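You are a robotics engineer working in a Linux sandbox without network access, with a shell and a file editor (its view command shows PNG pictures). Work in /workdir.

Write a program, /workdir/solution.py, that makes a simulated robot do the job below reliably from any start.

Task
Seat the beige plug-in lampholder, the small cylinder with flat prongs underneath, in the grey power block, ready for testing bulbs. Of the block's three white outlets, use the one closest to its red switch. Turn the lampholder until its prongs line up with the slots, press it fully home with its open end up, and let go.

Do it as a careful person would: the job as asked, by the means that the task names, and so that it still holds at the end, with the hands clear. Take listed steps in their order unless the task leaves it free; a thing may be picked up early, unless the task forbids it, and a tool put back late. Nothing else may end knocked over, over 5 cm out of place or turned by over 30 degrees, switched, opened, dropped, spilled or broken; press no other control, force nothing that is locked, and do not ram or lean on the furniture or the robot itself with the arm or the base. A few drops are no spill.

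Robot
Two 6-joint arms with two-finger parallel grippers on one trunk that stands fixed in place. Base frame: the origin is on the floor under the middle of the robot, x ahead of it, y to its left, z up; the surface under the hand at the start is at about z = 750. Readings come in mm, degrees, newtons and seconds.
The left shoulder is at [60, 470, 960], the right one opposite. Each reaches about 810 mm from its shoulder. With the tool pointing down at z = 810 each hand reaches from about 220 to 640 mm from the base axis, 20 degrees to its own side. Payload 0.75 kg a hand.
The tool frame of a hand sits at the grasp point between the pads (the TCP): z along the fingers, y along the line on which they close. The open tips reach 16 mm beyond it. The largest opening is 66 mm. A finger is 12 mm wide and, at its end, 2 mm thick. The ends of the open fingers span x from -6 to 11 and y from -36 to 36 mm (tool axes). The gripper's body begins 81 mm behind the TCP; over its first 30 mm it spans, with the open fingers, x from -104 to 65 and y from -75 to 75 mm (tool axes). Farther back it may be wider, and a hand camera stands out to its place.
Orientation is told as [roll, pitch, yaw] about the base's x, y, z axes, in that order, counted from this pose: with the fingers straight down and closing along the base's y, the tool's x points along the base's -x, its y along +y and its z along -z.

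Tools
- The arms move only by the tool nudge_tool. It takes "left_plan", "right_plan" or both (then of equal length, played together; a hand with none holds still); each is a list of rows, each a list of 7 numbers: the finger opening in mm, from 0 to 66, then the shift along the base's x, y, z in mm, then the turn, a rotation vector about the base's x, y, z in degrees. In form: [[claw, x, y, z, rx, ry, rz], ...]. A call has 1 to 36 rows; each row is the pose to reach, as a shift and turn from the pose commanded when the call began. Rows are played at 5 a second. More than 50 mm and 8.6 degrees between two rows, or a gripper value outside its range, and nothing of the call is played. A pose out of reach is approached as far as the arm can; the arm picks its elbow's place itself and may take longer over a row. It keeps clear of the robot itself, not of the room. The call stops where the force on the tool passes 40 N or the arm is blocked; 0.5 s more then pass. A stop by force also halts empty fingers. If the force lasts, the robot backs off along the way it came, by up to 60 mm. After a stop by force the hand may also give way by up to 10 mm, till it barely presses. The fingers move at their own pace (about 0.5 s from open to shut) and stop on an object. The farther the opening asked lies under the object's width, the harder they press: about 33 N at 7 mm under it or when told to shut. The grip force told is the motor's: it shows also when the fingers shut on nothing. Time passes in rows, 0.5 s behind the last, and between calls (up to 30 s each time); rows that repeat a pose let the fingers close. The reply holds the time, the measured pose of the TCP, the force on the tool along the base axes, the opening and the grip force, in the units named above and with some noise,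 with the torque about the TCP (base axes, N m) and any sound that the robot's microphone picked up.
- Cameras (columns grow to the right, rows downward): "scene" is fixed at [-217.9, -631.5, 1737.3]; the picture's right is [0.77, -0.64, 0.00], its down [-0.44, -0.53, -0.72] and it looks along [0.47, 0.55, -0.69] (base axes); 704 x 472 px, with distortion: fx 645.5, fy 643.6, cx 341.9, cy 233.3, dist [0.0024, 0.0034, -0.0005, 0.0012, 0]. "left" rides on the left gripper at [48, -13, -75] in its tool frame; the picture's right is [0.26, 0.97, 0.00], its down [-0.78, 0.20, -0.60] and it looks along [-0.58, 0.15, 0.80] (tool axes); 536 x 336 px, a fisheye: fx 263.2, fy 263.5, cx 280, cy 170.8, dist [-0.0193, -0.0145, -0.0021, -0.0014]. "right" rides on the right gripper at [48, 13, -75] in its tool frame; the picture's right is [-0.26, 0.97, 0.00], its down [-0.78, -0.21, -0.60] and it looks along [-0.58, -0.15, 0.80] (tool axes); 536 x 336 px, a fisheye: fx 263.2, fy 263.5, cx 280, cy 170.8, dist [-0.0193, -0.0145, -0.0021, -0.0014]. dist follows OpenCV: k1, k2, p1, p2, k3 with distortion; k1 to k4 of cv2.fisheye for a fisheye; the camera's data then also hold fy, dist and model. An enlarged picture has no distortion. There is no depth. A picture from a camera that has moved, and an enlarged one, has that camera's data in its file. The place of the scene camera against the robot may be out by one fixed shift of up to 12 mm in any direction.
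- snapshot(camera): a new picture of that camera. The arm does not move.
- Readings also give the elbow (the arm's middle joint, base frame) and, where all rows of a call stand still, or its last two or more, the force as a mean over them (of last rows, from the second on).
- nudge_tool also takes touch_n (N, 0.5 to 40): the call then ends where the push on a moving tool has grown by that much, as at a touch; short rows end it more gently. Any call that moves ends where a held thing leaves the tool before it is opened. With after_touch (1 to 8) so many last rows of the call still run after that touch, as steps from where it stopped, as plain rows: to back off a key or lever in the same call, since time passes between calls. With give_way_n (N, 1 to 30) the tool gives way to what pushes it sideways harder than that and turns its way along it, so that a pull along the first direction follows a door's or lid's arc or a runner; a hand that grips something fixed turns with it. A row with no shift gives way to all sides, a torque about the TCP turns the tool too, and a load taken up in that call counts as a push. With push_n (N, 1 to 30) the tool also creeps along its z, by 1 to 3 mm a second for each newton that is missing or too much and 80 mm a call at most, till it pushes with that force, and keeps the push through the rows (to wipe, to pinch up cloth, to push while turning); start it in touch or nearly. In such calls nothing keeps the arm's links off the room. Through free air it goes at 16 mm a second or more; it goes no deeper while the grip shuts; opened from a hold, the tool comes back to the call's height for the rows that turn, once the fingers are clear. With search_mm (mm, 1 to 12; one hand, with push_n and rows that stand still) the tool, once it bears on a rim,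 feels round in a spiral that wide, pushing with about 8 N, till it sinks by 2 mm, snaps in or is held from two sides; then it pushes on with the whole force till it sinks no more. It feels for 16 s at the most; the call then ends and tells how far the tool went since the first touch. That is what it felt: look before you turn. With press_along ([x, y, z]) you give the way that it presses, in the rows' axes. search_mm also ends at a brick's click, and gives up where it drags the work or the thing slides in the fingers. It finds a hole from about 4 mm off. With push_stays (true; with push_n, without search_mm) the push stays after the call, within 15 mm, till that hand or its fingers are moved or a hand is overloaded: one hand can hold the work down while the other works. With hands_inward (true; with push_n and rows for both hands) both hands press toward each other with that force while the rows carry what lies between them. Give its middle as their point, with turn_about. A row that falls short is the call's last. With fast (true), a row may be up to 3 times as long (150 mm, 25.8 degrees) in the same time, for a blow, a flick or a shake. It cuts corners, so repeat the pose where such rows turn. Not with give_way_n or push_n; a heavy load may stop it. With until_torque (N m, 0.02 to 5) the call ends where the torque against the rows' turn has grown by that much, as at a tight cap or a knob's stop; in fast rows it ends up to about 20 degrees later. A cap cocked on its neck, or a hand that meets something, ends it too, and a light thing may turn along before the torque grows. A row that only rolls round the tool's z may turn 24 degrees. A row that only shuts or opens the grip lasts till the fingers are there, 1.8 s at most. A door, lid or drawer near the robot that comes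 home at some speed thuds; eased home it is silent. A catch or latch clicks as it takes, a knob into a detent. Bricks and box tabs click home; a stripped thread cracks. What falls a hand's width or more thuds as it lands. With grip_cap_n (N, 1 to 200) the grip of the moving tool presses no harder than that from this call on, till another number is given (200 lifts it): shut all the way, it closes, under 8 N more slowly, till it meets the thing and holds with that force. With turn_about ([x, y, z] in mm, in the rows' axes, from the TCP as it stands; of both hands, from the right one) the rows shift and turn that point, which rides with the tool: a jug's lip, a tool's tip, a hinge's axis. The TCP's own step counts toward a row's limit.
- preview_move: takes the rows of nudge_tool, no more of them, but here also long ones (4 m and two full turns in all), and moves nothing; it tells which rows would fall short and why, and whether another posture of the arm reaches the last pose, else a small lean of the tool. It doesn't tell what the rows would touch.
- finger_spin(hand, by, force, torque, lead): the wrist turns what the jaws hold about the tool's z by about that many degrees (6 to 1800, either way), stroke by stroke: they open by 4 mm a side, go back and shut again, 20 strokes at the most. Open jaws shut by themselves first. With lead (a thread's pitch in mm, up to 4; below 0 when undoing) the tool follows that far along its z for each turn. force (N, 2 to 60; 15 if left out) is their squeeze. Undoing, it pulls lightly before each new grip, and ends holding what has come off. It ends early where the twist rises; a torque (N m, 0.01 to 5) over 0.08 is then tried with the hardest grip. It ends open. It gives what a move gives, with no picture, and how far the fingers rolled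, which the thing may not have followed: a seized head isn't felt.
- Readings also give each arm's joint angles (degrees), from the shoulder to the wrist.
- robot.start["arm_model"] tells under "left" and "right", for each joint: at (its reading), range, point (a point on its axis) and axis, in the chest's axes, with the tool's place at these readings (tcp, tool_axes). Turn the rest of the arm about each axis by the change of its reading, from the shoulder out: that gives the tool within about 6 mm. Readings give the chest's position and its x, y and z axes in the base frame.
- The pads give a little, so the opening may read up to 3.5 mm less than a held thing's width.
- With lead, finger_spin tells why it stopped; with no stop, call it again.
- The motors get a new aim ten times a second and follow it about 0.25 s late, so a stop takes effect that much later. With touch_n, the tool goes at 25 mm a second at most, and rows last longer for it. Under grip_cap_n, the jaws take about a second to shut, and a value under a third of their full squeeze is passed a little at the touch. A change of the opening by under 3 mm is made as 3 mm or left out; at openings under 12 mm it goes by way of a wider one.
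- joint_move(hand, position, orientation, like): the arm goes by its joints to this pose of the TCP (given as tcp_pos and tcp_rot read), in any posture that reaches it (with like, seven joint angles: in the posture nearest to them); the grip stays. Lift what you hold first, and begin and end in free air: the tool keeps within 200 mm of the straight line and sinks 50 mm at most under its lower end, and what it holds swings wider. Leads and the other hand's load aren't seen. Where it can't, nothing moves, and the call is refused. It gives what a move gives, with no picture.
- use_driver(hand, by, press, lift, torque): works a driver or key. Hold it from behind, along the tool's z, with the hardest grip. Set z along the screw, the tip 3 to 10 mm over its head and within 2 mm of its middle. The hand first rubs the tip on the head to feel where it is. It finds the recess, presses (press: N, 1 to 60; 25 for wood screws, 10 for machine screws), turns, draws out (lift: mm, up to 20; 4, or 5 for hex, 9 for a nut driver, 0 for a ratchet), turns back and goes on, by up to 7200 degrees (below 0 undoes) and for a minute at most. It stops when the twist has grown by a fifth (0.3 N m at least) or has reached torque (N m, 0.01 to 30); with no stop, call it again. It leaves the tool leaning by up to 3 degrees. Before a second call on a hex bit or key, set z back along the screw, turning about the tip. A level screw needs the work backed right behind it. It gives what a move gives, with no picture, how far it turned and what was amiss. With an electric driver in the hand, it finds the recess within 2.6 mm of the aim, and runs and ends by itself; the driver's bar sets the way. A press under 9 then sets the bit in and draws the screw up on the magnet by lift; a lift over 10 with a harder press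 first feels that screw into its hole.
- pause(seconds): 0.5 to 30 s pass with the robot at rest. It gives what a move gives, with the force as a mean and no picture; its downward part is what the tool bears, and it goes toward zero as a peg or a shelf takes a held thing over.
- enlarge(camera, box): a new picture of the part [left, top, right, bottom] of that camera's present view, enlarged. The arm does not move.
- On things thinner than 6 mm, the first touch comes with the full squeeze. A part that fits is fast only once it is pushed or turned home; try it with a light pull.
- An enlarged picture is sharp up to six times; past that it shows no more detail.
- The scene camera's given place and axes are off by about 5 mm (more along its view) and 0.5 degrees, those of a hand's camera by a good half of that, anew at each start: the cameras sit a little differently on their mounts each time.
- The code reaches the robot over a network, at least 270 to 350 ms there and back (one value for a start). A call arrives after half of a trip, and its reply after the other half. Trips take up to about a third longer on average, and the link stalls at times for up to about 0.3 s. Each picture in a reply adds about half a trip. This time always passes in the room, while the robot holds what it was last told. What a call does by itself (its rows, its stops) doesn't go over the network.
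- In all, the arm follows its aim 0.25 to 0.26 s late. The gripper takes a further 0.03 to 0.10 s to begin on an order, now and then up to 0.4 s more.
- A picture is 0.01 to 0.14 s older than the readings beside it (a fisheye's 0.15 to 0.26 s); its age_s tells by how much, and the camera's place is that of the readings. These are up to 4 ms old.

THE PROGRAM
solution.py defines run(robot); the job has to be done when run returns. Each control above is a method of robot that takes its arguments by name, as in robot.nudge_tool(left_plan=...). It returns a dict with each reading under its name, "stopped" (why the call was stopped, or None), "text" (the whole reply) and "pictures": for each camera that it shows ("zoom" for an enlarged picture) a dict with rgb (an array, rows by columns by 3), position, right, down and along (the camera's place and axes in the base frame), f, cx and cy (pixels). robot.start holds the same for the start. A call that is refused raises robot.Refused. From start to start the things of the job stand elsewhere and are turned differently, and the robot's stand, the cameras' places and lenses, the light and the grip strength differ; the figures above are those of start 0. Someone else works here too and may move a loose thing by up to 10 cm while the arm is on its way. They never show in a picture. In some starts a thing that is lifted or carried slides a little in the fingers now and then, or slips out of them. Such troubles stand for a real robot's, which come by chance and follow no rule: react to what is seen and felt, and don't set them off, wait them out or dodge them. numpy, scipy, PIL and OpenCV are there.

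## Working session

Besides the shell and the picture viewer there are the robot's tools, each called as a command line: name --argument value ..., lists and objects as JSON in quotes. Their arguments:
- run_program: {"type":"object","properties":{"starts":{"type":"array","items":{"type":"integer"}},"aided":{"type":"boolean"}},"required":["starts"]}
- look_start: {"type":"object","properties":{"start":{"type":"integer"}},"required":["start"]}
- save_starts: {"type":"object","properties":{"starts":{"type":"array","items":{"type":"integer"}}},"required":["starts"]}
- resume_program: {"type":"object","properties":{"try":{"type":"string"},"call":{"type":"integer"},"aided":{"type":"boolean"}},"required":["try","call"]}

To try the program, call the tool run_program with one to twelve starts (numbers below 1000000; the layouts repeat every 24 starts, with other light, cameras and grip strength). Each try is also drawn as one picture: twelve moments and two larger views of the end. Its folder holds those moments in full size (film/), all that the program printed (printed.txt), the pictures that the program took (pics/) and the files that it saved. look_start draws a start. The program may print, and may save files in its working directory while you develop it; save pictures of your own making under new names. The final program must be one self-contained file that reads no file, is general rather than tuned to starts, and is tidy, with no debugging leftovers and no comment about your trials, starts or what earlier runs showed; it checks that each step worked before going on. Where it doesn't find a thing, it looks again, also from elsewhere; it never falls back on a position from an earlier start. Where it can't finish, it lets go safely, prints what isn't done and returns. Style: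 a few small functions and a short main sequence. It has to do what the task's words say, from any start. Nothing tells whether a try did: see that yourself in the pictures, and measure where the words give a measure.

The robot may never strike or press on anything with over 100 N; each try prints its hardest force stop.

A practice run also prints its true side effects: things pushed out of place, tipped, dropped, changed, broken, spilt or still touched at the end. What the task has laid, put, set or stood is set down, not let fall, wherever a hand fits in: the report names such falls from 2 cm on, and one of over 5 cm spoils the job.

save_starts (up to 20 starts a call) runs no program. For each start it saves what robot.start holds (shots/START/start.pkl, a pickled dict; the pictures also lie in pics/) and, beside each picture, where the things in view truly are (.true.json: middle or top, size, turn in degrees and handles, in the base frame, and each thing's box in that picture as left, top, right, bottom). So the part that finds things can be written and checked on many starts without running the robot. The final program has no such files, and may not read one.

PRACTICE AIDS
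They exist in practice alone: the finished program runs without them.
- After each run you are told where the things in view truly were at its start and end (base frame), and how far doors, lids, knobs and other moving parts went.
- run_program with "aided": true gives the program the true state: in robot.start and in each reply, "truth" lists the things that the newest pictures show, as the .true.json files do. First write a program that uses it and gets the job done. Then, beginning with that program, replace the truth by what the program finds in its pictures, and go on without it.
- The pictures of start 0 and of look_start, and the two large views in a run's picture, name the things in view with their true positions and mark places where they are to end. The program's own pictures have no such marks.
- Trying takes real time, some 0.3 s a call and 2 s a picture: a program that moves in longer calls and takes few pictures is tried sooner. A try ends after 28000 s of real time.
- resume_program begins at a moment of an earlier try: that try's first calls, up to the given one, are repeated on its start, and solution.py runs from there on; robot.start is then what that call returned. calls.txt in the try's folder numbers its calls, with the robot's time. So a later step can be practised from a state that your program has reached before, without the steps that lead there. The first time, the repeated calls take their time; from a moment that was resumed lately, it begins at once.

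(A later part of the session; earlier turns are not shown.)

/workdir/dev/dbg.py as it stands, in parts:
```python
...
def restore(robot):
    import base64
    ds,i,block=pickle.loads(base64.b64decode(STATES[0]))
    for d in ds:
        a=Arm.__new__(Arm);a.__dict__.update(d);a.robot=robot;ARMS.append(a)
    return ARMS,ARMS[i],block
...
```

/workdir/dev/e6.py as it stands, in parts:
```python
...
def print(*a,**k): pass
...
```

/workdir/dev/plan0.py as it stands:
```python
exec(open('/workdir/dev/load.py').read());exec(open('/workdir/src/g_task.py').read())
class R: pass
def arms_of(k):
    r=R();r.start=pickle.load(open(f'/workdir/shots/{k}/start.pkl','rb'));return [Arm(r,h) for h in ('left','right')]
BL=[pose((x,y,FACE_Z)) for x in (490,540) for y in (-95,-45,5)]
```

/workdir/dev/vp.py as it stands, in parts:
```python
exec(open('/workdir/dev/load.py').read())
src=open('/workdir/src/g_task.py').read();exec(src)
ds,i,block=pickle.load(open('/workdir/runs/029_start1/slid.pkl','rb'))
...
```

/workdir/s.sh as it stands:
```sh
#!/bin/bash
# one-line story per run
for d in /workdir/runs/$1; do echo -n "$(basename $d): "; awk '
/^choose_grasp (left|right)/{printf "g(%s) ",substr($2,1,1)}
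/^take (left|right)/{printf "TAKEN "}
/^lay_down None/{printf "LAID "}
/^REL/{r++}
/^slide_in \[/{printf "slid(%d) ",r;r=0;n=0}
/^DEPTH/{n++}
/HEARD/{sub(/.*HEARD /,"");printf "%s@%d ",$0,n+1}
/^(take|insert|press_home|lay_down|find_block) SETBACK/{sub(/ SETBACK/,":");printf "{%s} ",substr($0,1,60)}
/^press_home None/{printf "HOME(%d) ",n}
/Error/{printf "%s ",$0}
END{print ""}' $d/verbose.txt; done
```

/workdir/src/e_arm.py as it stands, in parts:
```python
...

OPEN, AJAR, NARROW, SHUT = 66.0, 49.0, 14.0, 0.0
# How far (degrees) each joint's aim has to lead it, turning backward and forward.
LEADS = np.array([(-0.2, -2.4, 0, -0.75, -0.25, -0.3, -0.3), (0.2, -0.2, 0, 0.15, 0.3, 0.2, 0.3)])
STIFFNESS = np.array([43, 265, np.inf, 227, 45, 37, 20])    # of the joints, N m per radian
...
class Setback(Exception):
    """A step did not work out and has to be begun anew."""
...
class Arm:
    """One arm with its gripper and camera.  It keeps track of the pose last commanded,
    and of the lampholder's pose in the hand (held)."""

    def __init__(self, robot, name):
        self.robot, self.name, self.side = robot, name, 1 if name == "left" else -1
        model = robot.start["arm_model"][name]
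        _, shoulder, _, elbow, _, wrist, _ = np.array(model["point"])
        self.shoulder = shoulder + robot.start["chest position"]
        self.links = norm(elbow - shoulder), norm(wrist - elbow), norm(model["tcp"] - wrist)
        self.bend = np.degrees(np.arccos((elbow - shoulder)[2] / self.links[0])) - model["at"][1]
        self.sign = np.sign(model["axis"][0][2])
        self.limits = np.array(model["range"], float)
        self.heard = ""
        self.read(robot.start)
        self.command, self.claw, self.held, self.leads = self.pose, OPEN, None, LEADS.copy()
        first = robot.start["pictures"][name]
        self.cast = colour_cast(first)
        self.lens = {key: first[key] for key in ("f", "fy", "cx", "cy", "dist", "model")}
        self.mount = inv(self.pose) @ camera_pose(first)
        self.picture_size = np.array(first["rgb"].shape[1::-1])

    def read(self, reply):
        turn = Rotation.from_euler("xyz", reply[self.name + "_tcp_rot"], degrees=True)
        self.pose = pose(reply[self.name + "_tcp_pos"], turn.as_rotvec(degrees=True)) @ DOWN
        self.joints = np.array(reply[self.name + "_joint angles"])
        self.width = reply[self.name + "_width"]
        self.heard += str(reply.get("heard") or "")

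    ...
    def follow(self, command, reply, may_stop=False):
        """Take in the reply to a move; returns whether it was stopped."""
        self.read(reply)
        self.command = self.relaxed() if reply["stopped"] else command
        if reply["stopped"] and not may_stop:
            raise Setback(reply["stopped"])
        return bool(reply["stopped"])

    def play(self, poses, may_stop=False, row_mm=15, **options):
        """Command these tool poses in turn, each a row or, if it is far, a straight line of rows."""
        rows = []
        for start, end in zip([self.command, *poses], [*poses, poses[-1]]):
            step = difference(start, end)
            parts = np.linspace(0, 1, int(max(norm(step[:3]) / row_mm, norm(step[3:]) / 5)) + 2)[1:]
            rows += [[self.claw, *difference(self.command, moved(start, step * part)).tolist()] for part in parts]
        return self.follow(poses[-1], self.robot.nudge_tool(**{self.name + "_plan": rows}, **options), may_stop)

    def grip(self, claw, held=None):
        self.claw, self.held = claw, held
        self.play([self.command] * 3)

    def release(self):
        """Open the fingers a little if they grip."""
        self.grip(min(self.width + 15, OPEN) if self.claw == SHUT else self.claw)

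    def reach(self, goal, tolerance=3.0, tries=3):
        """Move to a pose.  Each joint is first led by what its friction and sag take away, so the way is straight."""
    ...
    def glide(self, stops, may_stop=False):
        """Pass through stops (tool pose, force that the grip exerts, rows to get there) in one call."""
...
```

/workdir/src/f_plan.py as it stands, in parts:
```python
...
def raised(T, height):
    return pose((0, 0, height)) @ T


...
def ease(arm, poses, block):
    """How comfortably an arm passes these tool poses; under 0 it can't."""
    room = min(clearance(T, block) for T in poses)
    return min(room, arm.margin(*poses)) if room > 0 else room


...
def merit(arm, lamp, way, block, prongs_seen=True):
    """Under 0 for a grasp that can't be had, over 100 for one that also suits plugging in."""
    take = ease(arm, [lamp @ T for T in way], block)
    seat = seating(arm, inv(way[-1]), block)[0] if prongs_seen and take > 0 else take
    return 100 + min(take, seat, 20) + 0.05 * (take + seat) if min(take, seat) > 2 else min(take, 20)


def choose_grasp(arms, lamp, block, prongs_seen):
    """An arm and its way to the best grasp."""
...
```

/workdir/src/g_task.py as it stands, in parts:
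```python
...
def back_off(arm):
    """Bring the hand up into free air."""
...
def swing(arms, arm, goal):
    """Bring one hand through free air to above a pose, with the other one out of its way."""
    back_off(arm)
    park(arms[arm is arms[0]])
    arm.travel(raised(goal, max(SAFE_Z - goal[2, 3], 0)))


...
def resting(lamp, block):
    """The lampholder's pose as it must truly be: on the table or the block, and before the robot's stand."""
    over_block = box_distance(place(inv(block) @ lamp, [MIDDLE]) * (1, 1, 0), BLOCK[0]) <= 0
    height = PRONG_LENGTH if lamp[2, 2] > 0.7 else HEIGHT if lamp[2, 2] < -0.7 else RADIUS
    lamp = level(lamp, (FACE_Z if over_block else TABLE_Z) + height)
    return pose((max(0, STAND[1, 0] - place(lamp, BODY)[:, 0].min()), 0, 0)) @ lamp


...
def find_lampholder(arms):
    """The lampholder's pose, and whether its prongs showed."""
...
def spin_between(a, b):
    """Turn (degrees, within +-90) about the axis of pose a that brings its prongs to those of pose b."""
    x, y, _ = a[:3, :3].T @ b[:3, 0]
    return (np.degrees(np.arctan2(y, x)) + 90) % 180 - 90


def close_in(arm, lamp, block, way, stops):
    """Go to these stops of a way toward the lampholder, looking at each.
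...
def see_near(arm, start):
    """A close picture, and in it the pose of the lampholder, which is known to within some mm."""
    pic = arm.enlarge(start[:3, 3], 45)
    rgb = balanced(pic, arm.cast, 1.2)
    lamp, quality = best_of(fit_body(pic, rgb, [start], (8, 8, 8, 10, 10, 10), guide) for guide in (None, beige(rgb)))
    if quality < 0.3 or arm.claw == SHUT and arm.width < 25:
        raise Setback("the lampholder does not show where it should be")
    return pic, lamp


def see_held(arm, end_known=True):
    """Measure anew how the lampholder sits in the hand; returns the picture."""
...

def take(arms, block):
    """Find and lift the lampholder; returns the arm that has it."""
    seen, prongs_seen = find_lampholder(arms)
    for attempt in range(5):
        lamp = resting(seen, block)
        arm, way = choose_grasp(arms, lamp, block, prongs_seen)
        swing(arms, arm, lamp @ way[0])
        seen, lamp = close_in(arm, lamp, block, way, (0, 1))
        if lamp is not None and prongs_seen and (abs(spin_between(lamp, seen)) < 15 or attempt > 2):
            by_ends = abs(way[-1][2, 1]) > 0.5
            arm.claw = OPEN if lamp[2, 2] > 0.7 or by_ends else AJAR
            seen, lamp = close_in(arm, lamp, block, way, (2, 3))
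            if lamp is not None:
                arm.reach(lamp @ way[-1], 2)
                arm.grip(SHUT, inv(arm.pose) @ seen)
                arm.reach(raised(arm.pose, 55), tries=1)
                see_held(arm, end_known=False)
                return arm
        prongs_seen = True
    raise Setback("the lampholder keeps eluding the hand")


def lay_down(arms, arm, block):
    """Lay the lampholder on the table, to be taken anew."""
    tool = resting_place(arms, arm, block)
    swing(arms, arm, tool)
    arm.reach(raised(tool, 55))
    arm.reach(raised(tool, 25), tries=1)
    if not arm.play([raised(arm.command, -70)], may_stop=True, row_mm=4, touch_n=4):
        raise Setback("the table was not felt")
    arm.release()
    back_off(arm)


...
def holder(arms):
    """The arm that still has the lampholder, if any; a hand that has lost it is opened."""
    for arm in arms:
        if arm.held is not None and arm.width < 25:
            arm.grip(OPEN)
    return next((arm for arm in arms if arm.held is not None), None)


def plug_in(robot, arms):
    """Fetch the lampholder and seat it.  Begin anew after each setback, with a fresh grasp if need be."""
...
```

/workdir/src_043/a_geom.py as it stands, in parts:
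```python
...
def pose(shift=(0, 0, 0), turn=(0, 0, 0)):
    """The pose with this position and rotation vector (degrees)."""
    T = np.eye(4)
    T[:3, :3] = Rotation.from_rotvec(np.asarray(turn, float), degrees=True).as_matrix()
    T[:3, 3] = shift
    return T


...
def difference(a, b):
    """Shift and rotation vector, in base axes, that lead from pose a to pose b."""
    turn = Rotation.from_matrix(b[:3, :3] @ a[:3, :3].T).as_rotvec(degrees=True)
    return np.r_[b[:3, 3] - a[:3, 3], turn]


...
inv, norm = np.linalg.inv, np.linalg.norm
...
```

```bash
cd /workdir; ./s.sh '048*'; for s in 20 46; do echo == $s; awk '/^WALL/{f=1} f' runs/048_start$s/verbose.txt | grep -v '^fit_block\|^REL\|^DEPTH\|joint' | sed 's/step.*->/->/; s/   */ /g' | cut -c1-200 | head -48; done
```

```text
048_start20: g(r) g(r) TAKEN LAID g(r) {take: the lampholder does not show where it should be} g(r) g(r) {take: the lampholder does not show where it should be} g(r) {take: the lampholder does not show where it should be} g(r) g(r) {take: the lampholder does not show where it should be} g(r) g(r) {take: the lampholder does not show where it should be} g(r) g(r) {take: the lampholder does not show where it should be} g(r) {take: the lampholder does not show where it should be} g(r) TAKEN LAID g(r) TAKEN slid(3) snap@11 HOME(13) 
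048_start3: g(l) g(l) TAKEN LAID g(l) TAKEN slid(3) snap@9 HOME(11) 
048_start46: g(l) g(r) TAKEN LAID g(r) TAKEN LAID g(l) TAKEN slid(3) snap@9 HOME(11) 
048_start7: g(r) g(l) TAKEN LAID 
== 20
WALL ([195.0, -65.0, 768.0], 135.0, 90) call 62
CHECKPOINT wall 63
find_block [[555.7 -8.1 790. ] z[ 0. -0. 100.] yaw90]
see_resting [[204.4 -84.1 748.8] z[72. 70. 5.] yaw135] 0.80 24.91 truth ([195.0, -65.0, 768.0], 135.0, 90)
find_lampholder [[204.4 -84.1 748.8] z[72. 70. 5.] yaw135] True
choose_grasp right [[232.1 -83.9 781.9] z[-56. 57. -60.] yaw-136] True take 7.98 seat -22.00
 70 nudge r 110.6 -> [291.4, -144.5, 837.2] [-0.6, -53.0, 134.8] q [32, 31, 0, 108, 56, 70, -138] F [3.7, 0.7, 5.6] w 65.8 
see_resting [[171.9 -83.6 747.8] z[78. 63. 3.] yaw129] 0.63 140.53 truth ([195.0, -65.0, 768.0], 135.0, 90)
see_resting [[174.8 -88. 749.8] z[68. 73. -3.] yaw137] 0.64 168.10 truth ([195.0, -65.0, 768.0], 135.0, 90)
 73 nudge r 114.8 -> [239.9, -119.8, 786.5] [2.5, -53.1, 135.0] q [39, 37, 0, 111, 62, 63, -143] F [4.6, 1.8, 4.4] w 65.8 
see_resting [[172.5 -84. 752.2] z[64. 77. -3.] yaw140] 0.62 165.67 truth ([195.0, -65.0, 768.0], 135.0, 90)
 75 nudge r 117.8 -> [218.8, -92.7, 777.5] [2.2, -53.1, 138.2] q [44, 40, 0, 108, 64, 62, -142] F [-8.1, -10.0, 7.2] w 65.8 
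 76 nudge r 119.3 -> [219.6, -91.6, 775.3] [2.3, -53.1, 138.1] q [44, 40, 0, 108, 64, 62, -142] F [-4.7, -6.4, 6.2] w 65.8 
 77 nudge r 120.8 -> [216.1, -95.0, 772.1] [3.8, -53.1, 136.9] q [44, 40, 0, 109, 64, 62, -142] F [3.5, 2.8, 4.5] w 65.8 
see_resting [[172.9 -81.5 753.3] z[68. 73. -2.] yaw137] 0.59 160.31 truth ([195.0, -65.0, 768.0], 135.0, 90)
 79 nudge r 123.0 -> [210.9, -90.2, 769.8] [3.5, -53.3, 136.7] q [45, 41, 0, 109, 65, 62, -143] F [4.4, 2.4, 5.1] w 65.8 
 80 nudge r 124.7 -> [209.3, -88.3, 772.3] [2.4, -53.0, 137.5] q [46, 40, 0, 109, 66, 61, -143] F [11.0, 9.3, -11.5] w 65.8 
 81 nudge r 126.4 -> [208.4, -94.6, 769.7] [3.7, -52.8, 137.6] q [45, 40, 0, 109, 64, 62, -143] F [0.4, 0.4, 5.4] w 65.8 
see_resting [[172.9 -81.4 753.6] z[67. 74. -2.] yaw137] 0.56 161.53 truth ([195.0, -65.0, 768.0], 135.0, 90)
 83 nudge r 129.1 -> [209.2, -95.4, 769.0] [3.6, -52.6, 138.1] q [45, 41, 0, 109, 64, 62, -143] F [2.8, 1.4, 3.9] w 65.8 
 84 nudge r 131.0 -> [208.7, -95.0, 773.0] [2.8, -52.7, 139.0] q [45, 40, 0, 109, 63, 62, -143] F [10.7, 9.5, -11.9] w 65.8 
 85 nudge r 132.7 -> [209.1, -99.8, 768.9] [3.4, -52.3, 139.4] q [45, 40, 0, 109, 62, 62, -143] F [4.1, 3.2, 5.1] w 65.8 
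 86 nudge r 134.8 -> [208.4, -99.6, 768.5] [3.1, -52.4, 139.7] q [45, 40, 0, 109, 62, 62, -143] F [1.5, -0.2, 5.3] w 0.0 
 87 nudge r 137.1 -> [196.0, -114.4, 830.0] [6.8, -52.6, 144.7] q [46, 32, 0, 109, 53, 72, -136] F [9.8, 10.4, -11.0] w 0.0 
see_held SETBACK the lampholder does not show where it should be
take SETBACK the lampholder does not show where it should be
 89 nudge r 139.9 -> [195.9, -114.7, 830.3] [6.9, -52.7, 144.7] q [46, 32, 0, 109, 53, 72, -136] F [6.2, 5.5, -8.8] w 65.7 
 90 nudge r 142.0 -> [240.2, -142.9, 873.3] [7.1, -52.9, 148.6] q [39, 29, 0, 102, 45, 83, -133] F [-2.2, -1.3, -10.0] w 65.7 
 91 nudge r 144.1 -> [243.6, -152.5, 925.6] [8.1, -52.9, 154.3] q [39, 25, 0, 97, 41, 94, -130] F [-0.2, 1.4, -8.8] w 65.7 
find_block [[555.7 -8.1 790. ] z[ -0. -0. 100.] yaw90]
see_resting [[204.1 -83.9 748.8] z[72. 70. 5.] yaw134] 0.80 27.27 truth ([195.0, -65.0, 768.0], 135.0, 90)
find_lampholder [[204.1 -83.9 748.8] z[72. 70. 5.] yaw134] True
choose_grasp right [[232. -84. 781.5] z[-57. 58. -58.] yaw-136] True take 7.84 seat -22.00
 98 nudge r 157.4 -> [289.8, -145.5, 828.8] [-0.5, -54.3, 133.8] q [31, 33, 0, 109, 58, 69, -140] F [-1.3, -0.2, 5.0] w 65.7 
 99 nudge r 159.1 -> [294.9, -142.2, 839.0] [-1.1, -53.9, 134.3] q [31, 32, 0, 108, 57, 70, -138] F [-3.4, -1.3, -9.3] w 65.7 
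 100 nudge r 160.9 -> [288.3, -146.4, 832.8] [-0.3, -54.3, 134.8] q [31, 32, 0, 109, 57, 70, -139] F [1.2, 2.7, 3.5] w 65.7 
see_resting [[174.5 -88.4 750.2] z[69. 73. -2.] yaw137] 0.76 163.49 truth ([195.0, -65.0, 768.0], 135.0, 90)
see_resting [[173.4 -87.4 749.8] z[68. 73. -3.] yaw137] 0.66 177.26 truth ([195.0, -65.0, 768.0], 135.0, 90)
 103 nudge r 164.8 -> [233.3, -116.6, 781.0] [1.7, -53.9, 135.9] q [40, 38, 0, 112, 64, 63, -145] F [3.1, -0.3, 5.4] w 65.7 
 104 nudge r 166.7 -> [240.8, -117.2, 786.6] [2.3, -54.2, 134.7] q [39, 38, 0, 111, 63, 64, -144] F [-0.9, 1.4, -10.8] w 65.7 
 105 nudge r 168.3 -> [237.8, -120.1, 783.8] [2.4, -54.3, 135.1] q [39, 38, 0, 111, 63, 64, -145] F [2.3, 3.5, 3.8] w 65.7 
see_resting [[171.8 -83.8 752.5] z[65. 76. -3.] yaw139] 0.60 166.57 truth ([195.0, -65.0, 768.0], 135.0, 90)
choose_grasp right [[218.1 -81.4 781. ] z[-63. 54. -56.] yaw-130] True take 1.33 seat -22.00
 107 nudge r 171.7 -> [258.3, -137.5, 817.7] [1.6, -54.3, 135.7] q [35, 33, 0, 111, 59, 68, -141] F [-2.2, 0.0, -10.7] w 65.7 
 108 nudge r 174.4 -> [258.7, -137.5, 915.0] [1.6, -54.4, 135.6] q [35, 20, 0, 110, 55, 76, -128] F [-0.9, 0.8, -10.4] w 65.7 
 110 nudge r 178.1 -> [282.8, -139.3, 830.2] [0.7, -55.7, 138.4] q [33, 35, 0, 105, 56, 74, -140] F [-4.9, -3.7, 5.3] w 65.7 
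see_resting [[172.4 -84.3 748.2] z[77. 63. 2.] yaw129] 0.75 143.08 truth ([195.0, -65.0, 768.0], 135.0, 90)
see_resting [[174.8 -87.7 749.8] z[68. 74. -3.] yaw137] 0.63 167.25 truth ([195.0, -65.0, 768.0], 135.0, 90)
== 46
WALL ([191.0, -68.0, 768.0], 1.0, 90) call 71
CHECKPOINT wall 72
find_block [[491.6 -45.4 790. ] z[ 0. 0. 100.] yaw89]
see_resting [[669.5 96.1 812.1] z[-42. 91. 1.] yaw-156] 0.06 -92.73 truth ([191.0, -68.0, 768.0], 1.0, 90)
see_resting [[508.3 -90.4 771.7] z[-85. -52. 1.] yaw121] 0.01 -26.66 truth ([191.0, -68.0, 768.0], 1.0, 90)
see_resting [[197.7 -80.4 749.6] z[ 5. 100. 5.] yaw-180] 0.51 103.54 truth ([191.0, -68.0, 768.0], 0.0, 90)
find_lampholder [[197.7 -80.4 749.6] z[ 5. 100. 5.] yaw-180] True
choose_grasp right [[217.3 -61.4 782.7] z[-77. 4. -63.] yaw-93] True take 6.69 seat -22.00
 85 nudge r 125.9 -> [299.9, -66.4, 839.6] [0.4, -51.0, 177.1] q [45, 56, 0, 56, 36, 104, -135] F [1.3, 0.2, 4.5] w 66.1 
see_resting [[197.5 -80.6 770.6] z[ -4. 100. -4.] yaw125] 0.76 61.53 truth ([191.0, -68.0, 768.0], 0.0, 90)
see_resting [[196.4 -80.7 770.2] z[ -2. 100. -3.] yaw129] 0.76 77.06 truth ([191.0, -68.0, 768.0], 0.0, 90)
 88 nudge r 129.5 -> [264.5, -58.0, 808.5] [3.3, -50.9, 178.7] q [49, 58, 0, 59, 35, 101, -136] F [3.7, 3.2, 4.8] w 66.1 
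see_resting [[196.6 -80.5 770. ] z[ -0. 100. -3.] yaw179] 0.72 100.32 truth ([191.0, -68.0, 768.0], 0.0, 90)
 90 nudge r 132.3 -> [236.6, -61.4, 789.1] [3.2, -50.8, 177.9] q [51, 55, 0, 68, 36, 94, -138] F [15.7, 17.3, -10.1] w 66.1 
 91 nudge r 133.8 -> [235.2, -60.2, 790.9] [2.6, -51.1, 178.1] q [51, 55, 0, 69, 37, 94, -138] F [13.8, 16.1, -8.7] w 66.1 
see_resting [[196.4 -80.9 769.3] z[ 1. 100. -2.] yaw178] 0.77 87.26 truth ([191.0, -68.0, 768.0], 0.0, 90)
 93 nudge r 136.2 -> [215.2, -61.5, 783.0] [2.2, -50.6, 178.0] q [53, 53, 0, 74, 38, 90, -139] F [13.3, 16.0, -9.1] w 66.1 
see_resting [[195.7 -81. 769.2] z[ 2. 100. -2.] yaw177] 0.72 82.59 truth ([191.0, -68.0, 768.0], 0.0, 90)
 95 nudge r 138.8 -> [215.1, -61.1, 783.8] [1.8, -50.6, 178.3] q [53, 53, 0, 74, 38, 89, -140] F [7.1, 8.2, -3.2] w 40.0 
 96 nudge r 140.8 -> [215.2, -62.4, 837.7] [2.2, -50.7, 178.2] q [53, 47, 0, 75, 38, 94, -136] F [13.6, 15.9, -10.6] w 40.0 
see_held pic [[-0.6 20.5 25.1] z[ 1. -100. -2.] yaw180] truth ([191.0, -71.0, 821.0], 0.0, 90)
take right
 98 nudge r 144.2 -> [216.0, -61.3, 917.7] [1.7, -50.4, 178.8] q [53, 39, 0, 72, 38, 102, -130] F [-0.9, 0.2, -8.8] w 40.0 
 101 nudge r 149.5 -> [369.8, 0.9, 842.8] [1.8, 12.8, 150.6] q [61, 52, 0, 49, -13, 81, -87] F [3.9, 7.6, 4.7] w 40.0 
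 102 nudge r 150.9 -> [371.9, 3.3, 848.0] [1.3, 13.0, 150.8] q [61, 52, 0, 48, -13, 82, -87] F [-13.1, -23.8, -0.8] w 40.0 
 103 nudge r 152.7 -> [371.3, 3.0, 815.8] [1.6, 13.0, 150.9] q [61, 55, 0, 50, -13, 78, -86] F [-0.8, -0.7, 4.4] w 40.0 
 104 nudge r 153.9 -> [370.8, 1.6, 815.9] [2.0, 13.0, 150.8] q [61, 55, 0, 50, -13, 78, -86] F [-9.8, -19.9, -1.4] w 40.0 stopped in row 2 (right hand): the force on the tool changed by as much as was
 105 nudge r 156.2 -> [370.7, 1.8, 816.1] [2.0, 12.9, 150.8] q [61, 55, 0, 49, -13, 78, -86] F [-3.6, -5.2, 0.0] w 55.1 
 106 nudge r 158.4 -> [362.2, 5.3, 857.3] [3.0, 12.7, 151.2] q [62, 53, 0, 45, -13, 85, -88] F [0.8, -1.7, -9.0] w 55.1 
 107 nudge r 160.4 -> [360.8, 5.2, 913.5] [3.3, 12.8, 151.3] q [62, 52, 0, 36, -13, 95, -90] F [-1.4, -3.1, -8.2] w 66.1 
lay_down None
find_block [[491.5 -46.4 790. ] z[ 0. 0. 100.] yaw89]
see_resting [[369.2 -15.6 773.8] z[50. 87. -2.] yaw150] 0.64 36.83 truth ([373.0, -7.0, 768.0], -28.0, 90)
find_lampholder [[369.2 -15.6 773.8] z[50. 87. -2.] yaw150] True
choose_grasp left [[382.3 9.1 771.4] z[-13. -62. -77.] yaw150] True take 2.40 seat 5.60
 115 nudge l 173.0 -> [389.6, 67.4, 851.4] [-17.7, 35.5, 49.0] q [38, 32, 0, 94, 51, 47, 59] F [3.3, -1.3, 3.9] w 66.1 
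see_resting [[361.3 -15.6 760.3] z[52. 85. 8.] yaw146] 0.66 30.84 truth ([373.0, -7.0, 768.0], -28.0, 90)
see_resting [[361.2 -15.4 760. ] z[52. 85. 9.] yaw146] 0.76 27.80 truth ([373.0, -7.0, 768.0], -28.0, 90)
 118 nudge l 176.6 -> [374.3, 30.8, 815.7] [-16.7, 30.5, 48.3] q [44, 38, 0, 89, 45, 42, 66] F [-9.7, 10.9, 3.8] w 66.1 
see_resting [[362. -19.4 763.4] z[53. 85. 9.] yaw146] 0.70 35.04 truth ([373.0, -7.0, 768.0], -28.0, 90)
 120 nudge l 179.2 -> [374.2, 11.6, 792.0] [-16.7, 30.8, 48.0] q [46, 43, 0, 85, 46, 41, 66] F [-9.6, 11.1, 5.6] w 49.0 
see_resting [[361. -20.7 764.4] z[54. 84. 3.] yaw147] 0.70 37.46 truth ([373.0, -7.0, 768.0], -28.0, 90)
 122 nudge l 181.6 -> [375.6, 3.9, 768.9] [-17.6, 34.1, 46.8] q [45, 47, 0, 83, 53, 41, 59] F [-11.5, 10.7, 6.6] w 49.0 
see_resting [[358.7 -21.2 764.5] z[54. 84. 1.] yaw147] 0.78 29.59 truth ([373.0, -7.0, 768.0], -28.0, 90)
 124 nudge l 183.8 -> [372.8, 3.2, 768.6] [-17.5, 35.4, 46.7] q [45, 47, 0, 84, 55, 42, 57] F [0.3, -2.3, 4.9] w 49.0 
 125 nudge l 185.6 -> [372.7, 3.2, 768.6] [-17.9, 35.8, 46.3] q [45, 47, 0, 84, 56, 42, 56] F [-0.7, -1.2, 5.8] w 34.5 
 126 nudge l 187.9 -> [372.0, 4.6, 817.9] [-17.5, 35.7, 46.7] q [45, 41, 0, 84, 51, 45, 63] F [11.3, -12.0, -10.0] w 34.5 
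see_held pic [[18.6 -2.6 21.8] z[-78. -3. -62.] yaw93] truth ([373.0, -8.0, 817.0], -30.0, 91)
```

```bash
cd /workdir; awk '/^WALL/{f=1} f' runs/048_start20/verbose.txt | grep '^choose_grasp\|^see_held\| w 0.0\|^take' | sed 's/step.*->/->/; s/   */ /g' | cut -c1-170 | head -60; echo; grep -h -A1 "touch_n': 4" runs/0[34]*/verbose.txt | grep touch_n | sed 's/step\(.*\){.*->/\1->/; s/   */ /g; s/(.*//; s/q \[.*\] F/F/' | cut -c1-170 | tail -40
```

```text
choose_grasp right [[232.1 -83.9 781.9] z[-56. 57. -60.] yaw-136] True take 7.98 seat -22.00
 86 nudge r 134.8 -> [208.4, -99.6, 768.5] [3.1, -52.4, 139.7] q [45, 40, 0, 109, 62, 62, -143] F [1.5, -0.2, 5.3] w 0.0 
 87 nudge r 137.1 -> [196.0, -114.4, 830.0] [6.8, -52.6, 144.7] q [46, 32, 0, 109, 53, 72, -136] F [9.8, 10.4, -11.0] w 0.0 
see_held SETBACK the lampholder does not show where it should be
take SETBACK the lampholder does not show where it should be
choose_grasp right [[232. -84. 781.5] z[-57. 58. -58.] yaw-136] True take 7.84 seat -22.00
choose_grasp right [[218.1 -81.4 781. ] z[-63. 54. -56.] yaw-130] True take 1.33 seat -22.00
 126 nudge r 200.5 -> [209.7, -89.6, 770.1] [1.0, -54.7, 140.0] q [45, 41, 0, 109, 66, 63, -145] F [3.4, 2.6, -3.7] w 0.0 
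 127 nudge r 202.9 -> [207.3, -93.0, 842.6] [-0.3, -54.5, 146.7] q [45, 31, 0, 108, 58, 70, -137] F [9.3, 10.0, -9.8] w 0.0 
see_held SETBACK the lampholder does not show where it should be
take SETBACK the lampholder does not show where it should be
choose_grasp right [[232.2 -83.8 781.9] z[-56. 57. -60.] yaw-136] True take 8.01 seat -22.00
 155 nudge r 250.4 -> [210.2, -94.3, 769.1] [2.4, -52.5, 138.1] q [45, 40, 0, 110, 65, 61, -144] F [8.9, 7.2, -9.9] w 0.0 
 156 nudge r 252.7 -> [201.7, -105.3, 825.6] [4.8, -52.5, 141.7] q [45, 32, 0, 110, 57, 68, -136] F [9.4, 9.0, -10.2] w 0.0 
see_held SETBACK the lampholder does not show where it should be
take SETBACK the lampholder does not show where it should be
choose_grasp right [[232. -83.8 782. ] z[-56. 57. -60.] yaw-136] True take 7.82 seat -22.00
choose_grasp right [[217.9 -80.9 781.6] z[-62. 51. -59.] yaw-129] True take 1.34 seat -22.00
 196 nudge r 319.6 -> [209.1, -99.8, 766.9] [2.8, -52.9, 139.8] q [45, 41, 0, 109, 63, 62, -144] F [5.0, 2.8, 3.0] w 0.0 
 197 nudge r 322.0 -> [196.7, -113.7, 826.0] [5.2, -52.9, 145.8] q [45, 32, 0, 110, 54, 71, -137] F [8.6, 9.3, -10.0] w 0.0 
see_held SETBACK the lampholder does not show where it should be
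take SETBACK the lampholder does not show where it should be
choose_grasp right [[231.9 -83.6 782.3] z[-55. 56. -62.] yaw-136] True take 7.83 seat -22.00
choose_grasp right [[217.2 -81.8 781.9] z[-59. 55. -60.] yaw-133] True take 1.18 seat -22.00
 235 nudge r 383.6 -> [210.4, -89.6, 772.6] [2.3, -53.1, 138.1] q [46, 40, 0, 109, 65, 61, -143] F [5.2, 3.9, -5.0] w 0.0 
 236 nudge r 385.8 -> [205.5, -94.5, 846.1] [1.6, -53.4, 144.4] q [46, 30, 0, 108, 57, 70, -135] F [5.3, 8.0, -10.3] w 0.0 
see_held SETBACK the lampholder does not show where it should be
take SETBACK the lampholder does not show where it should be
choose_grasp right [[232.2 -83.9 781.9] z[-56. 57. -60.] yaw-136] True take 8.09 seat -22.00
choose_grasp right [[217.7 -80.6 781.7] z[-62. 52. -59.] yaw-130] True take 1.30 seat -22.00
 273 nudge r 448.5 -> [209.4, -83.5, 767.1] [1.9, -53.4, 135.2] q [46, 41, 0, 110, 69, 59, -144] F [-3.8, -5.9, 6.2] w 0.0 
 274 nudge r 450.8 -> [202.3, -90.4, 822.9] [2.8, -53.5, 136.6] q [46, 32, 0, 113, 64, 63, -137] F [7.9, 11.2, -10.4] w 0.0 
see_held SETBACK the lampholder does not show where it should be
take SETBACK the lampholder does not show where it should be
choose_grasp right [[227.5 -43.3 776.3] z[-47. 6. -88.] yaw172] True take 2.19 seat -9.00
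 305 nudge r 499.9 -> [210.8, -55.4, 784.2] [31.2, 7.4, 86.8] q [59, 46, 0, 80, 25, 78, -36] F [7.0, 8.3, 0.2] w 0.0 
 306 nudge r 502.6 -> [204.7, -64.8, 879.1] [33.6, 10.3, 90.4] q [60, 37, 0, 76, 24, 93, -32] F [-1.1, -1.0, -9.7] w 0.0 
see_held SETBACK the lampholder does not show where it should be
take SETBACK the lampholder does not show where it should be
choose_grasp right [[230.2 -52. 782.9] z[-75. 17. -64.] yaw-103] True take 14.52 seat -22.00
see_held pic [[-0.6 19.5 25.4] z[ 3. -100. -4.] yaw-177] truth ([195.0, -46.0, 822.0], 160.0, 89)
take right
choose_grasp right [[441.7 -35. 771.5] z[ 23. 56. -79.] yaw-14] True take 7.93 seat 10.00
see_held pic [[18.8 -2.3 21.9] z[-79. 0. -62.] yaw-82] truth ([430.0, -8.0, 823.0], -13.0, 90)
take right
see_held pic [[21.2 -1.6 21.3] z[-79. -0. -61.] yaw96] truth ([516.0, 20.0, 848.0], 86.0, 4)
see_held pic [[21.2 -1.9 21.2] z[-79. -0. -61.] yaw96] truth ([543.0, 4.0, 840.0], 85.0, 0)
see_held pic [[21.9 -1.8 21.4] z[-80. -0. -60.] yaw100] truth ([540.0, 0.0, 828.0], 85.0, 7)
see_held pic [[21.7 -2.1 21.3] z[-80. -0. -60.] yaw101] truth ([543.0, -3.0, 820.0], 91.0, 5)

 43 nudge r 70.1 [ 0. 0. 0. -100. 0. 0. 0.] -> [376.3, 4.4, 780.3] [-24.5, 1.1, 79.5] F [-2.7, -7.9, -2.3] w 33.1 stopped in row 12 
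 40 nudge l 63.0 [ 0. 0. 0. -100. 0. 0. 0.] -> [387.5, 7.4, 779.9] [-22.7, 1.5, -0.1] F [-2.8, 3.5, -0.2] w 34.1 stopped in row 14 
 96 nudge l 155.5 [ 0. 0. 0. -100. 0. 0. 0.] -> [414.2, 4.5, 788.4] [3.3, 28.8, -178.0] F [-4.3, 8.1, -1.4] w 34.3 stopped in row 1 
 59 nudge r 87.4 [ 0. 0. 0. -100. 0. 0. 0.] -> [350.9, -1.2, 790.6] [0.5, 45.9, -178.9] F [-0.7, -2.2, -2.6] w 34.0 stopped in row 8 
 102 nudge r 157.9 [ 0. 0. 0. -100. 0. 0. 0.] -> [357.1, -7.3, 780.8] [-7.1, 0.3, -80.5] F [-4.1, -7.0, -0.5] w 33.9 stopped in row 12 
 145 nudge r 218.8 [ 0. 0. 0. -100. 0. 0. 0.] -> [361.6, -7.7, 782.0] [-11.7, 36.4, -87.1] F [-0.1, 1.3, -2.1] w 34.0 stopped in row 10 
 189 nudge r 280.0 [ 0. 0. 0. -100. 0. 0. 0.] -> [358.9, -7.1, 781.4] [-10.3, 36.7, -86.5] F [-0.6, 0.6, -1.4] w 34.2 stopped in row 10 
 65 nudge r 100.1 [ 0. 0. 0. -100. 0. 0. 0.] -> [355.3, -2.8, 784.5] [-4.1, 43.1, 177.2] F [1.7, 3.7, -4.1] w 33.7 stopped in row 9 
 91 nudge r 143.6 [ 0. 0. 0. -100. 0. 0. 0.] -> [363.1, -8.8, 780.2] [10.5, -0.3, -80.1] F [2.7, 5.5, -0.3] w 34.1 stopped in row 12 
 51 nudge l 77.4 [ 0. 0. 0. -70. 0. 0. 0.] -> [367.7, -5.3, 783.5] [4.9, 2.1, -120.0] F [-5.1, 8.9, -2.3] w 34.1 stopped in row 6 
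 145 nudge l 220.3 [ 0. 0. 0. -70. 0. 0. 0.] -> [362.1, 9.2, 787.8] [4.1, 38.1, 102.7] F [-0.9, -0.3, -4.7] w 34.1 stopped in row 3 
 40 nudge r 64.3 [ 0. 0. 0. -70. 0. 0. 0.] -> [368.0, -1.4, 787.8] [4.7, 36.8, -176.6] F [0.4, -2.5, -3.3] w 33.8 stopped in row 3 
 34 nudge r 56.8 [ 0. 0. 0. -70. 0. 0. 0.] -> [234.3, -55.7, 789.9] [-4.6, 43.0, 57.1] F [-5.6, -12.9, -1.8] w 34.3 stopped in row 3 
 91 nudge r 148.6 [ 0. 0. 0. -70. 0. 0. 0.] -> [428.4, -7.0, 783.3] [-5.8, -1.9, -179.3] F [3.3, 2.2, -2.6] w 33.5 stopped in row 3 
 35 nudge l 57.2 [ 0. 0. 0. -70. 0. 0. 0.] -> [238.7, -51.5, 780.3] [-3.9, 36.4, 32.6] F [3.9, -8.0, -4.8] w 33.6 stopped in row 4 
 42 nudge l 63.9 [ 0. 0. 0. -70. 0. 0. 0.] -> [226.3, -50.2, 781.1] [18.3, 33.1, 103.5] F [0.0, -2.1, -4.0] w 34.5 stopped in row 5 
 34 nudge r 52.0 [ 0. 0. 0. -70. 0. 0. 0.] -> [234.7, -53.9, 792.2] [4.9, 43.6, 92.6] F [-2.7, -9.6, 1.0] w 33.9 stopped in row 4 
 76 nudge r 120.2 [ 0. 0. 0. -70. 0. 0. 0.] -> [412.2, -9.9, 796.0] [6.6, 0.6, -100.0] F [-11.0, -14.6, -2.3] w 33.9 stopped in row 2 
 34 nudge r 56.9 [ 0. 0. 0. -70. 0. 0. 0.] -> [234.5, -56.7, 786.0] [-3.6, 43.3, 57.1] F [8.9, 19.1, -4.4] w 34.2 stopped in row 4 
 346 nudge r 568.0 [ 0. 0. 0. -70. 0. 0. 0.] -> [432.0, -2.1, 806.6] [0.9, -12.7, -8.0] F [3.5, 4.0, -2.6] w 40.2 stopped in row 2 
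 36 nudge l 59.0 [ 0. 0. 0. -70. 0. 0. 0.] -> [236.0, -54.4, 777.3] [-4.7, 37.1, 31.8] F [-1.6, 1.9, 0.1] w 33.9 stopped in row 7 
 39 nudge r 63.2 [ 0. 0. 0. -70. 0. 0. 0.] -> [236.0, -51.0, 775.9] [20.5, 35.2, 102.8] F [3.7, 11.4, -3.8] w 34.2 stopped in row 6 
 104 nudge r 153.9 [ 0. 0. 0. -70. 0. 0. 0.] -> [370.8, 1.6, 815.9] [2.0, 13.0, 150.8] F [-9.8, -19.9, -1.4] w 40.0 stopped in row 2 
 35 nudge l 57.6 [ 0. 0. 0. -70. 0. 0. 0.] -> [229.7, -52.7, 770.7] [6.3, 20.7, 92.5] F [2.6, -5.1, 0.4] w 34.2 stopped in row 9 
```

View /workdir/runs/048_start20/film.png

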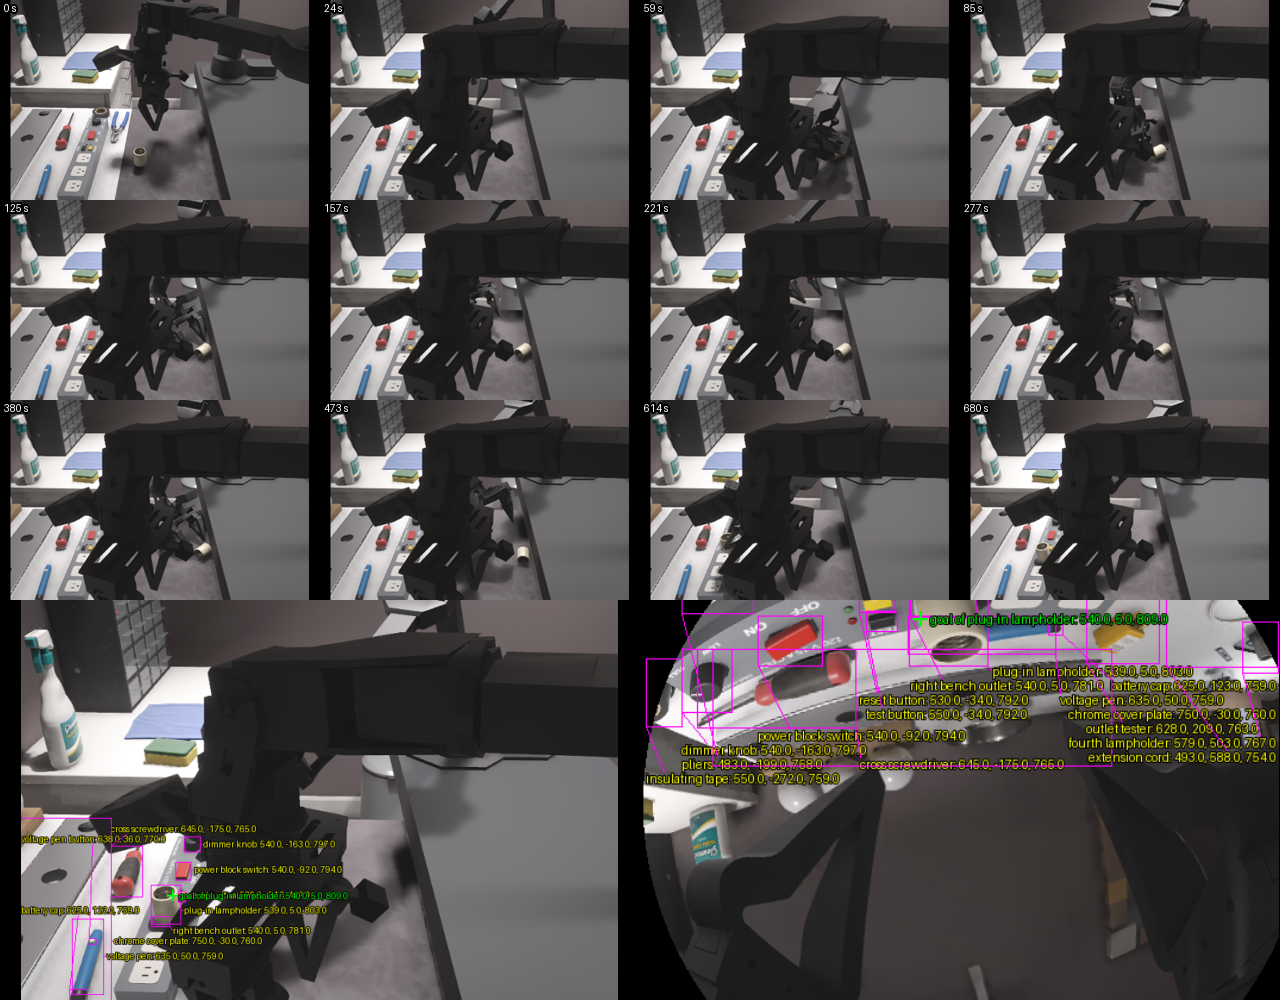

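```bash
cd /workdir; cat dev/plan3.py; time python3 dev/plan3.py 2>&1 | tail -40
```

```text
import sys
exec(open('/workdir/dev/plan0.py').read())
from multiprocessing import Pool
A=arms_of(7);block=BL[0]
def one(c):
    x,y,az=c
    if az is None: lamp=pose((x,y,TABLE_Z+PRONG_LENGTH),(0,0,30))
    else: lamp=pose((x,y,TABLE_Z+RADIUS),(0,0,az))@pose(turn=(0,90,0))@pose((0,0,-20),(0,0,40))
    try: arm,way=choose_grasp(A,lamp,block,True)
    except Setback: return '   - '
    return '%4.1f'%ease(arm,[lamp@T for T in way],block)+('e' if abs(way[-1][2,1])>.5 else ' ')
if __name__=='__main__':
    print(block[:3,3],block[:3,1]);azs=[None,0,30,60,90,120,150,180]
    P=Pool(2)
    for y in (-80,60):
        for x in (185,195,205,215,225,block[0,3]-45):
            print(y,x,*P.map(one,[(x,y,a) for a in azs]))
[490. -95. 790.] [0. 1. 0.]
-80 185    -     -     -     -   1.4e    -     -     - 
-80 195  0.8   1.2     -   0.9e  5.1e  0.9e    -   1.2 
-80 205  2.0   2.2   1.1   2.1e 13.4e  2.1e  1.1   3.3 
-80 215  9.6   9.5   2.0  10.2e 21.7e  8.6e  2.0  12.1 
-80 225 14.1   9.5   9.2   3.0   4.5   2.5   2.2  16.8 
-80 445.0  9.6  12.0   5.3  10.2e 23.4e 10.2e  5.7   9.5 
60 185    -     -     -     -   1.4e    -     -     - 
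60 195  0.8   1.2     -   0.9e  4.3e  0.9e    -   1.2 
60 205  2.0   2.2   1.1   2.1e 12.8e  2.1e  1.1   3.3 
60 215  6.2   9.5   2.0   9.5e 20.2e 10.2e  2.0  12.1 
60 225  7.5   9.5   9.2   3.0   4.5   2.5   2.2  16.8 
60 445.0  8.3  12.4   6.9   5.4   9.5   7.2   4.9   9.5 
real	0m11.173s
user	0m20.085s
sys	0m0.176s
```

```bash
cd /workdir; awk '/227.5 -43.3/{f=1} f' runs/048_start20/verbose.txt | grep -v '^fit_block\|^REL\|^DEPTH\|joint' | sed 's/step.*->/->/; s/   */ /g; s/q \[.*\] F/F/' | cut -c1-200 | head -24
```

```text
choose_grasp right [[227.5 -43.3 776.3] z[-47. 6. -88.] yaw172] True take 2.19 seat -9.00
 285 nudge r 470.1 -> [273.0, -53.6, 860.8] [29.1, -0.2, 81.8] F [3.1, 3.0, 6.6] w 65.7 
 286 nudge r 471.6 -> [272.0, -54.8, 858.2] [29.2, -0.1, 82.0] F [14.3, 17.7, -5.3] w 65.7 
 287 nudge r 473.0 -> [273.0, -54.8, 860.0] [28.5, 0.3, 81.8] F [0.6, 0.1, -8.7] w 65.7 
see_resting [[206.9 -69.3 753.5] z[10. 99. -5.] yaw173] 0.75 33.05 truth ([202.0, -48.0, 768.0], 173.0, 90)
see_resting [[206.6 -68.4 752.5] z[ 9. 99. -7.] yaw172] 0.76 66.19 truth ([202.0, -48.0, 768.0], 173.0, 90)
 290 nudge r 477.6 -> [230.9, -47.8, 802.9] [28.4, 3.6, 85.2] F [3.1, 4.2, 5.8] w 65.7 
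 291 nudge r 479.4 -> [235.6, -51.6, 804.0] [28.4, 3.9, 84.8] F [9.5, 13.3, -7.2] w 65.7 
 292 nudge r 480.9 -> [237.0, -51.3, 804.6] [28.2, 3.9, 84.8] F [-0.7, 0.0, -9.1] w 65.7 
see_resting [[203.4 -65.8 754.3] z[ 8. 99. -6.] yaw173] 0.82 58.62 truth ([202.0, -48.0, 768.0], 173.0, 90)
 294 nudge r 483.4 -> [219.1, -43.3, 788.6] [28.7, 3.4, 85.3] F [3.5, 4.0, 4.6] w 48.6 
 295 nudge r 484.9 -> [223.6, -47.0, 785.9] [28.9, 3.3, 84.9] F [2.4, 3.4, 5.1] w 48.6 
 296 nudge r 486.4 -> [219.9, -46.4, 783.5] [28.5, 3.8, 85.0] F [3.0, 4.0, 5.1] w 48.6 
see_resting [[201.2 -64.8 754.4] z[ 9. 100. -4.] yaw173] 0.82 67.41 truth ([202.0, -48.0, 768.0], 173.0, 90)
 298 nudge r 488.9 -> [211.5, -40.5, 771.4] [28.5, 2.9, 84.9] F [2.6, 4.7, 5.6] w 48.6 
 299 nudge r 490.1 -> [208.9, -43.5, 772.1] [29.3, 3.7, 85.4] F [-5.9, -11.5, 3.5] w 48.6 
 300 nudge r 491.6 -> [206.8, -50.0, 774.9] [30.6, 5.3, 86.0] F [-1.1, -2.5, -0.4] w 48.6 
see_resting [[200.4 -64.1 755.1] z[ 8. 99. -6.] yaw173] 0.80 65.63 truth ([202.0, -48.0, 768.0], 173.0, 90)
 302 nudge r 494.3 -> [212.3, -48.0, 781.7] [29.7, 6.3, 86.0] F [-6.6, -12.9, 1.9] w 48.6 
 303 nudge r 496.1 -> [209.4, -52.5, 784.8] [31.0, 7.3, 86.8] F [4.6, 6.9, 0.9] w 48.6 
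 304 nudge r 498.0 -> [209.2, -55.1, 783.9] [31.2, 7.5, 87.0] F [6.5, 10.0, -1.3] w 48.6 
 305 nudge r 499.9 -> [210.8, -55.4, 784.2] [31.2, 7.4, 86.8] F [7.0, 8.3, 0.2] w 0.0 
 306 nudge r 502.6 -> [204.7, -64.8, 879.1] [33.6, 10.3, 90.4] F [-1.1, -1.0, -9.7] w 0.0 
see_held SETBACK the lampholder does not show where it should be
```

```bash
cd /workdir; cp -r src src_048; python3 - <<'EOF'
import re
def sub(f,a,b):
    s=open(f).read(); assert s.count(a)==1,(f,a,s.count(a)); open(f,'w').write(s.replace(a,b))
sub('src/e_arm.py','''    """One arm with its gripper and camera.  It keeps track of the pose last commanded,
    and of the lampholder's pose in the hand (held)."""''','''    """One arm with its gripper and camera.  It keeps track of the pose last commanded, of the
    lampholder's pose in the hand (held), of the sounds it heard and of the grasps that missed."""''')
sub('src/e_arm.py','''        self.heard = ""
''','''        self.heard, self.missed = "", []
''')
sub('src/f_plan.py','''    take = ease(arm, [lamp @ T for T in way], block)
''','''    take = ease(arm, [lamp @ T for T in way], block)
    if any(norm(difference(lamp @ way[-1], T) / np.repeat((60, 30), 3)) < 1 for T in arm.missed):
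        take = min(take, 0.01)      # what has missed before is the last resort
''')
sub('src/g_task.py','''def take(arms, block):
    """Find and lift the lampholder; returns the arm that has it."""
    seen, prongs_seen = find_lampholder(arms)
    for attempt in range(5):
        lamp = resting(seen, block)
        arm, way = choose_grasp(arms, lamp, block, prongs_seen)
        swing(arms, arm, lamp @ way[0])
        seen, lamp = close_in(arm, lamp, block, way, (0, 1))
        if lamp is not None and prongs_seen and (abs(spin_between(lamp, seen)) < 15 or attempt > 2):
            by_ends = abs(way[-1][2, 1]) > 0.5
            arm.claw = OPEN if lamp[2, 2] > 0.7 or by_ends else AJAR
            seen, lamp = close_in(arm, lamp, block, way, (2, 3))
            if lamp is not None:
                arm.reach(lamp @ way[-1], 2)
                arm.grip(SHUT, inv(arm.pose) @ seen)
                arm.reach(raised(arm.pose, 55), tries=1)
                see_held(arm, end_known=False)
                return arm
        prongs_seen = True
''','''def lift(arm, lamp, grasp):
    """Shut the fingers on the lampholder, raise it and look at it."""
    arm.reach(grasp, 2)
    arm.grip(SHUT, inv(arm.pose) @ lamp)
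    if arm.width < EMPTY:
        arm.missed.append(grasp)
        raise Setback("the fingers closed on nothing")
    arm.reach(raised(arm.pose, 55), tries=1)
    see_held(arm, end_known=False)


def take(arms, block):
    """Find and lift the lampholder; returns the arm that has it."""
    seen, prongs_seen = find_lampholder(arms)
    for attempt in range(5):
        lamp = resting(seen, block)
        arm, way = choose_grasp(arms, lamp, block, prongs_seen)
        swing(arms, arm, lamp @ way[0])
        seen, lamp = close_in(arm, lamp, block, way, (0, 1))
        if lamp is not None and prongs_seen and (abs(spin_between(lamp, seen)) < 15 or attempt > 2):
            by_ends = abs(way[-1][2, 1]) > 0.5
            arm.claw = OPEN if lamp[2, 2] > 0.7 or by_ends else AJAR
            seen, lamp = close_in(arm, lamp, block, way, (2, 3))
            if lamp is not None:
                lift(arm, seen, lamp @ way[-1])
                return arm
        prongs_seen = True
''')
sub('src/g_task.py','''    arm.reach(raised(tool, 25), tries=1)
    if not arm.play([raised(arm.command, -70)], may_stop=True, row_mm=4, touch_n=4):
        raise Setback("the table was not felt")
    arm.release()
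    back_off(arm)
''','''    arm.reach(raised(tool, 30), tries=1)
    for _ in range(12):
        height = arm.pose[2, 3] - tool[2, 3]
        arm.glide([(raised(tool, height - 7), (0, 0, -1), 3)])
        if arm.pose[2, 3] - tool[2, 3] > height - 2:
            arm.release()
            return back_off(arm)
    raise Setback("the table was not felt")
''')
sub('src/g_task.py','''    """Lay the lampholder on the table, to be taken anew."""''','''    """Lower the lampholder in small steps until the table bears it, and leave it there to be taken anew."""''')
sub('src/g_task.py','arm.claw == SHUT and arm.width < 25','arm.claw == SHUT and arm.width < EMPTY')
sub('src/g_task.py','arm.held is not None and arm.width < 25','arm.held is not None and arm.width < EMPTY')
sub('src/e_arm.py','''OPEN, AJAR, NARROW, SHUT = 66.0, 49.0, 14.0, 0.0
''','''OPEN, AJAR, NARROW, SHUT = 66.0, 49.0, 14.0, 0.0
EMPTY = 25.0        # shut fingers that come closer than this hold nothing
''')
sub('src/e_arm.py','''    def play(self, poses, may_stop=False, row_mm=15, **options):''','''    def play(self, poses, may_stop=False):''')
sub('src/e_arm.py','norm(step[:3]) / row_mm','norm(step[:3]) / 15')
sub('src/e_arm.py','''        return self.follow(poses[-1], self.robot.nudge_tool(**{self.name + "_plan": rows}, **options), may_stop)''','''        self.follow(poses[-1], self.robot.nudge_tool(**{self.name + "_plan": rows}), may_stop)''')
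sub('src/e_arm.py','''        """Take in the reply to a move; returns whether it was stopped."""''','''        """Take in the reply to a move."""''')
sub('src/e_arm.py','''        return bool(reply["stopped"])
''','')
EOF
grep -n "row_mm\|touch_n" src/*.py
sed -i 's/a=Arm.__new__(Arm);a.__dict__.update(d)/a=Arm.__new__(Arm);a.missed=[];a.__dict__.update(d)/' dev/dbg.py
cat > dev/e_wall2.py <<'EOF'


def run(robot):
    arms, arm, block = restore(robot)
    try:
        plug_in(robot, arms)
        print("The lampholder is plugged in.")
    except Setback as trouble:
        print("Not done:", trouble)
    for arm in arms:
        back_off(arm)
EOF
./mk.sh dev/e_wall2.py runs/048_start20/wall.pkl
```

```text
(no output)
```

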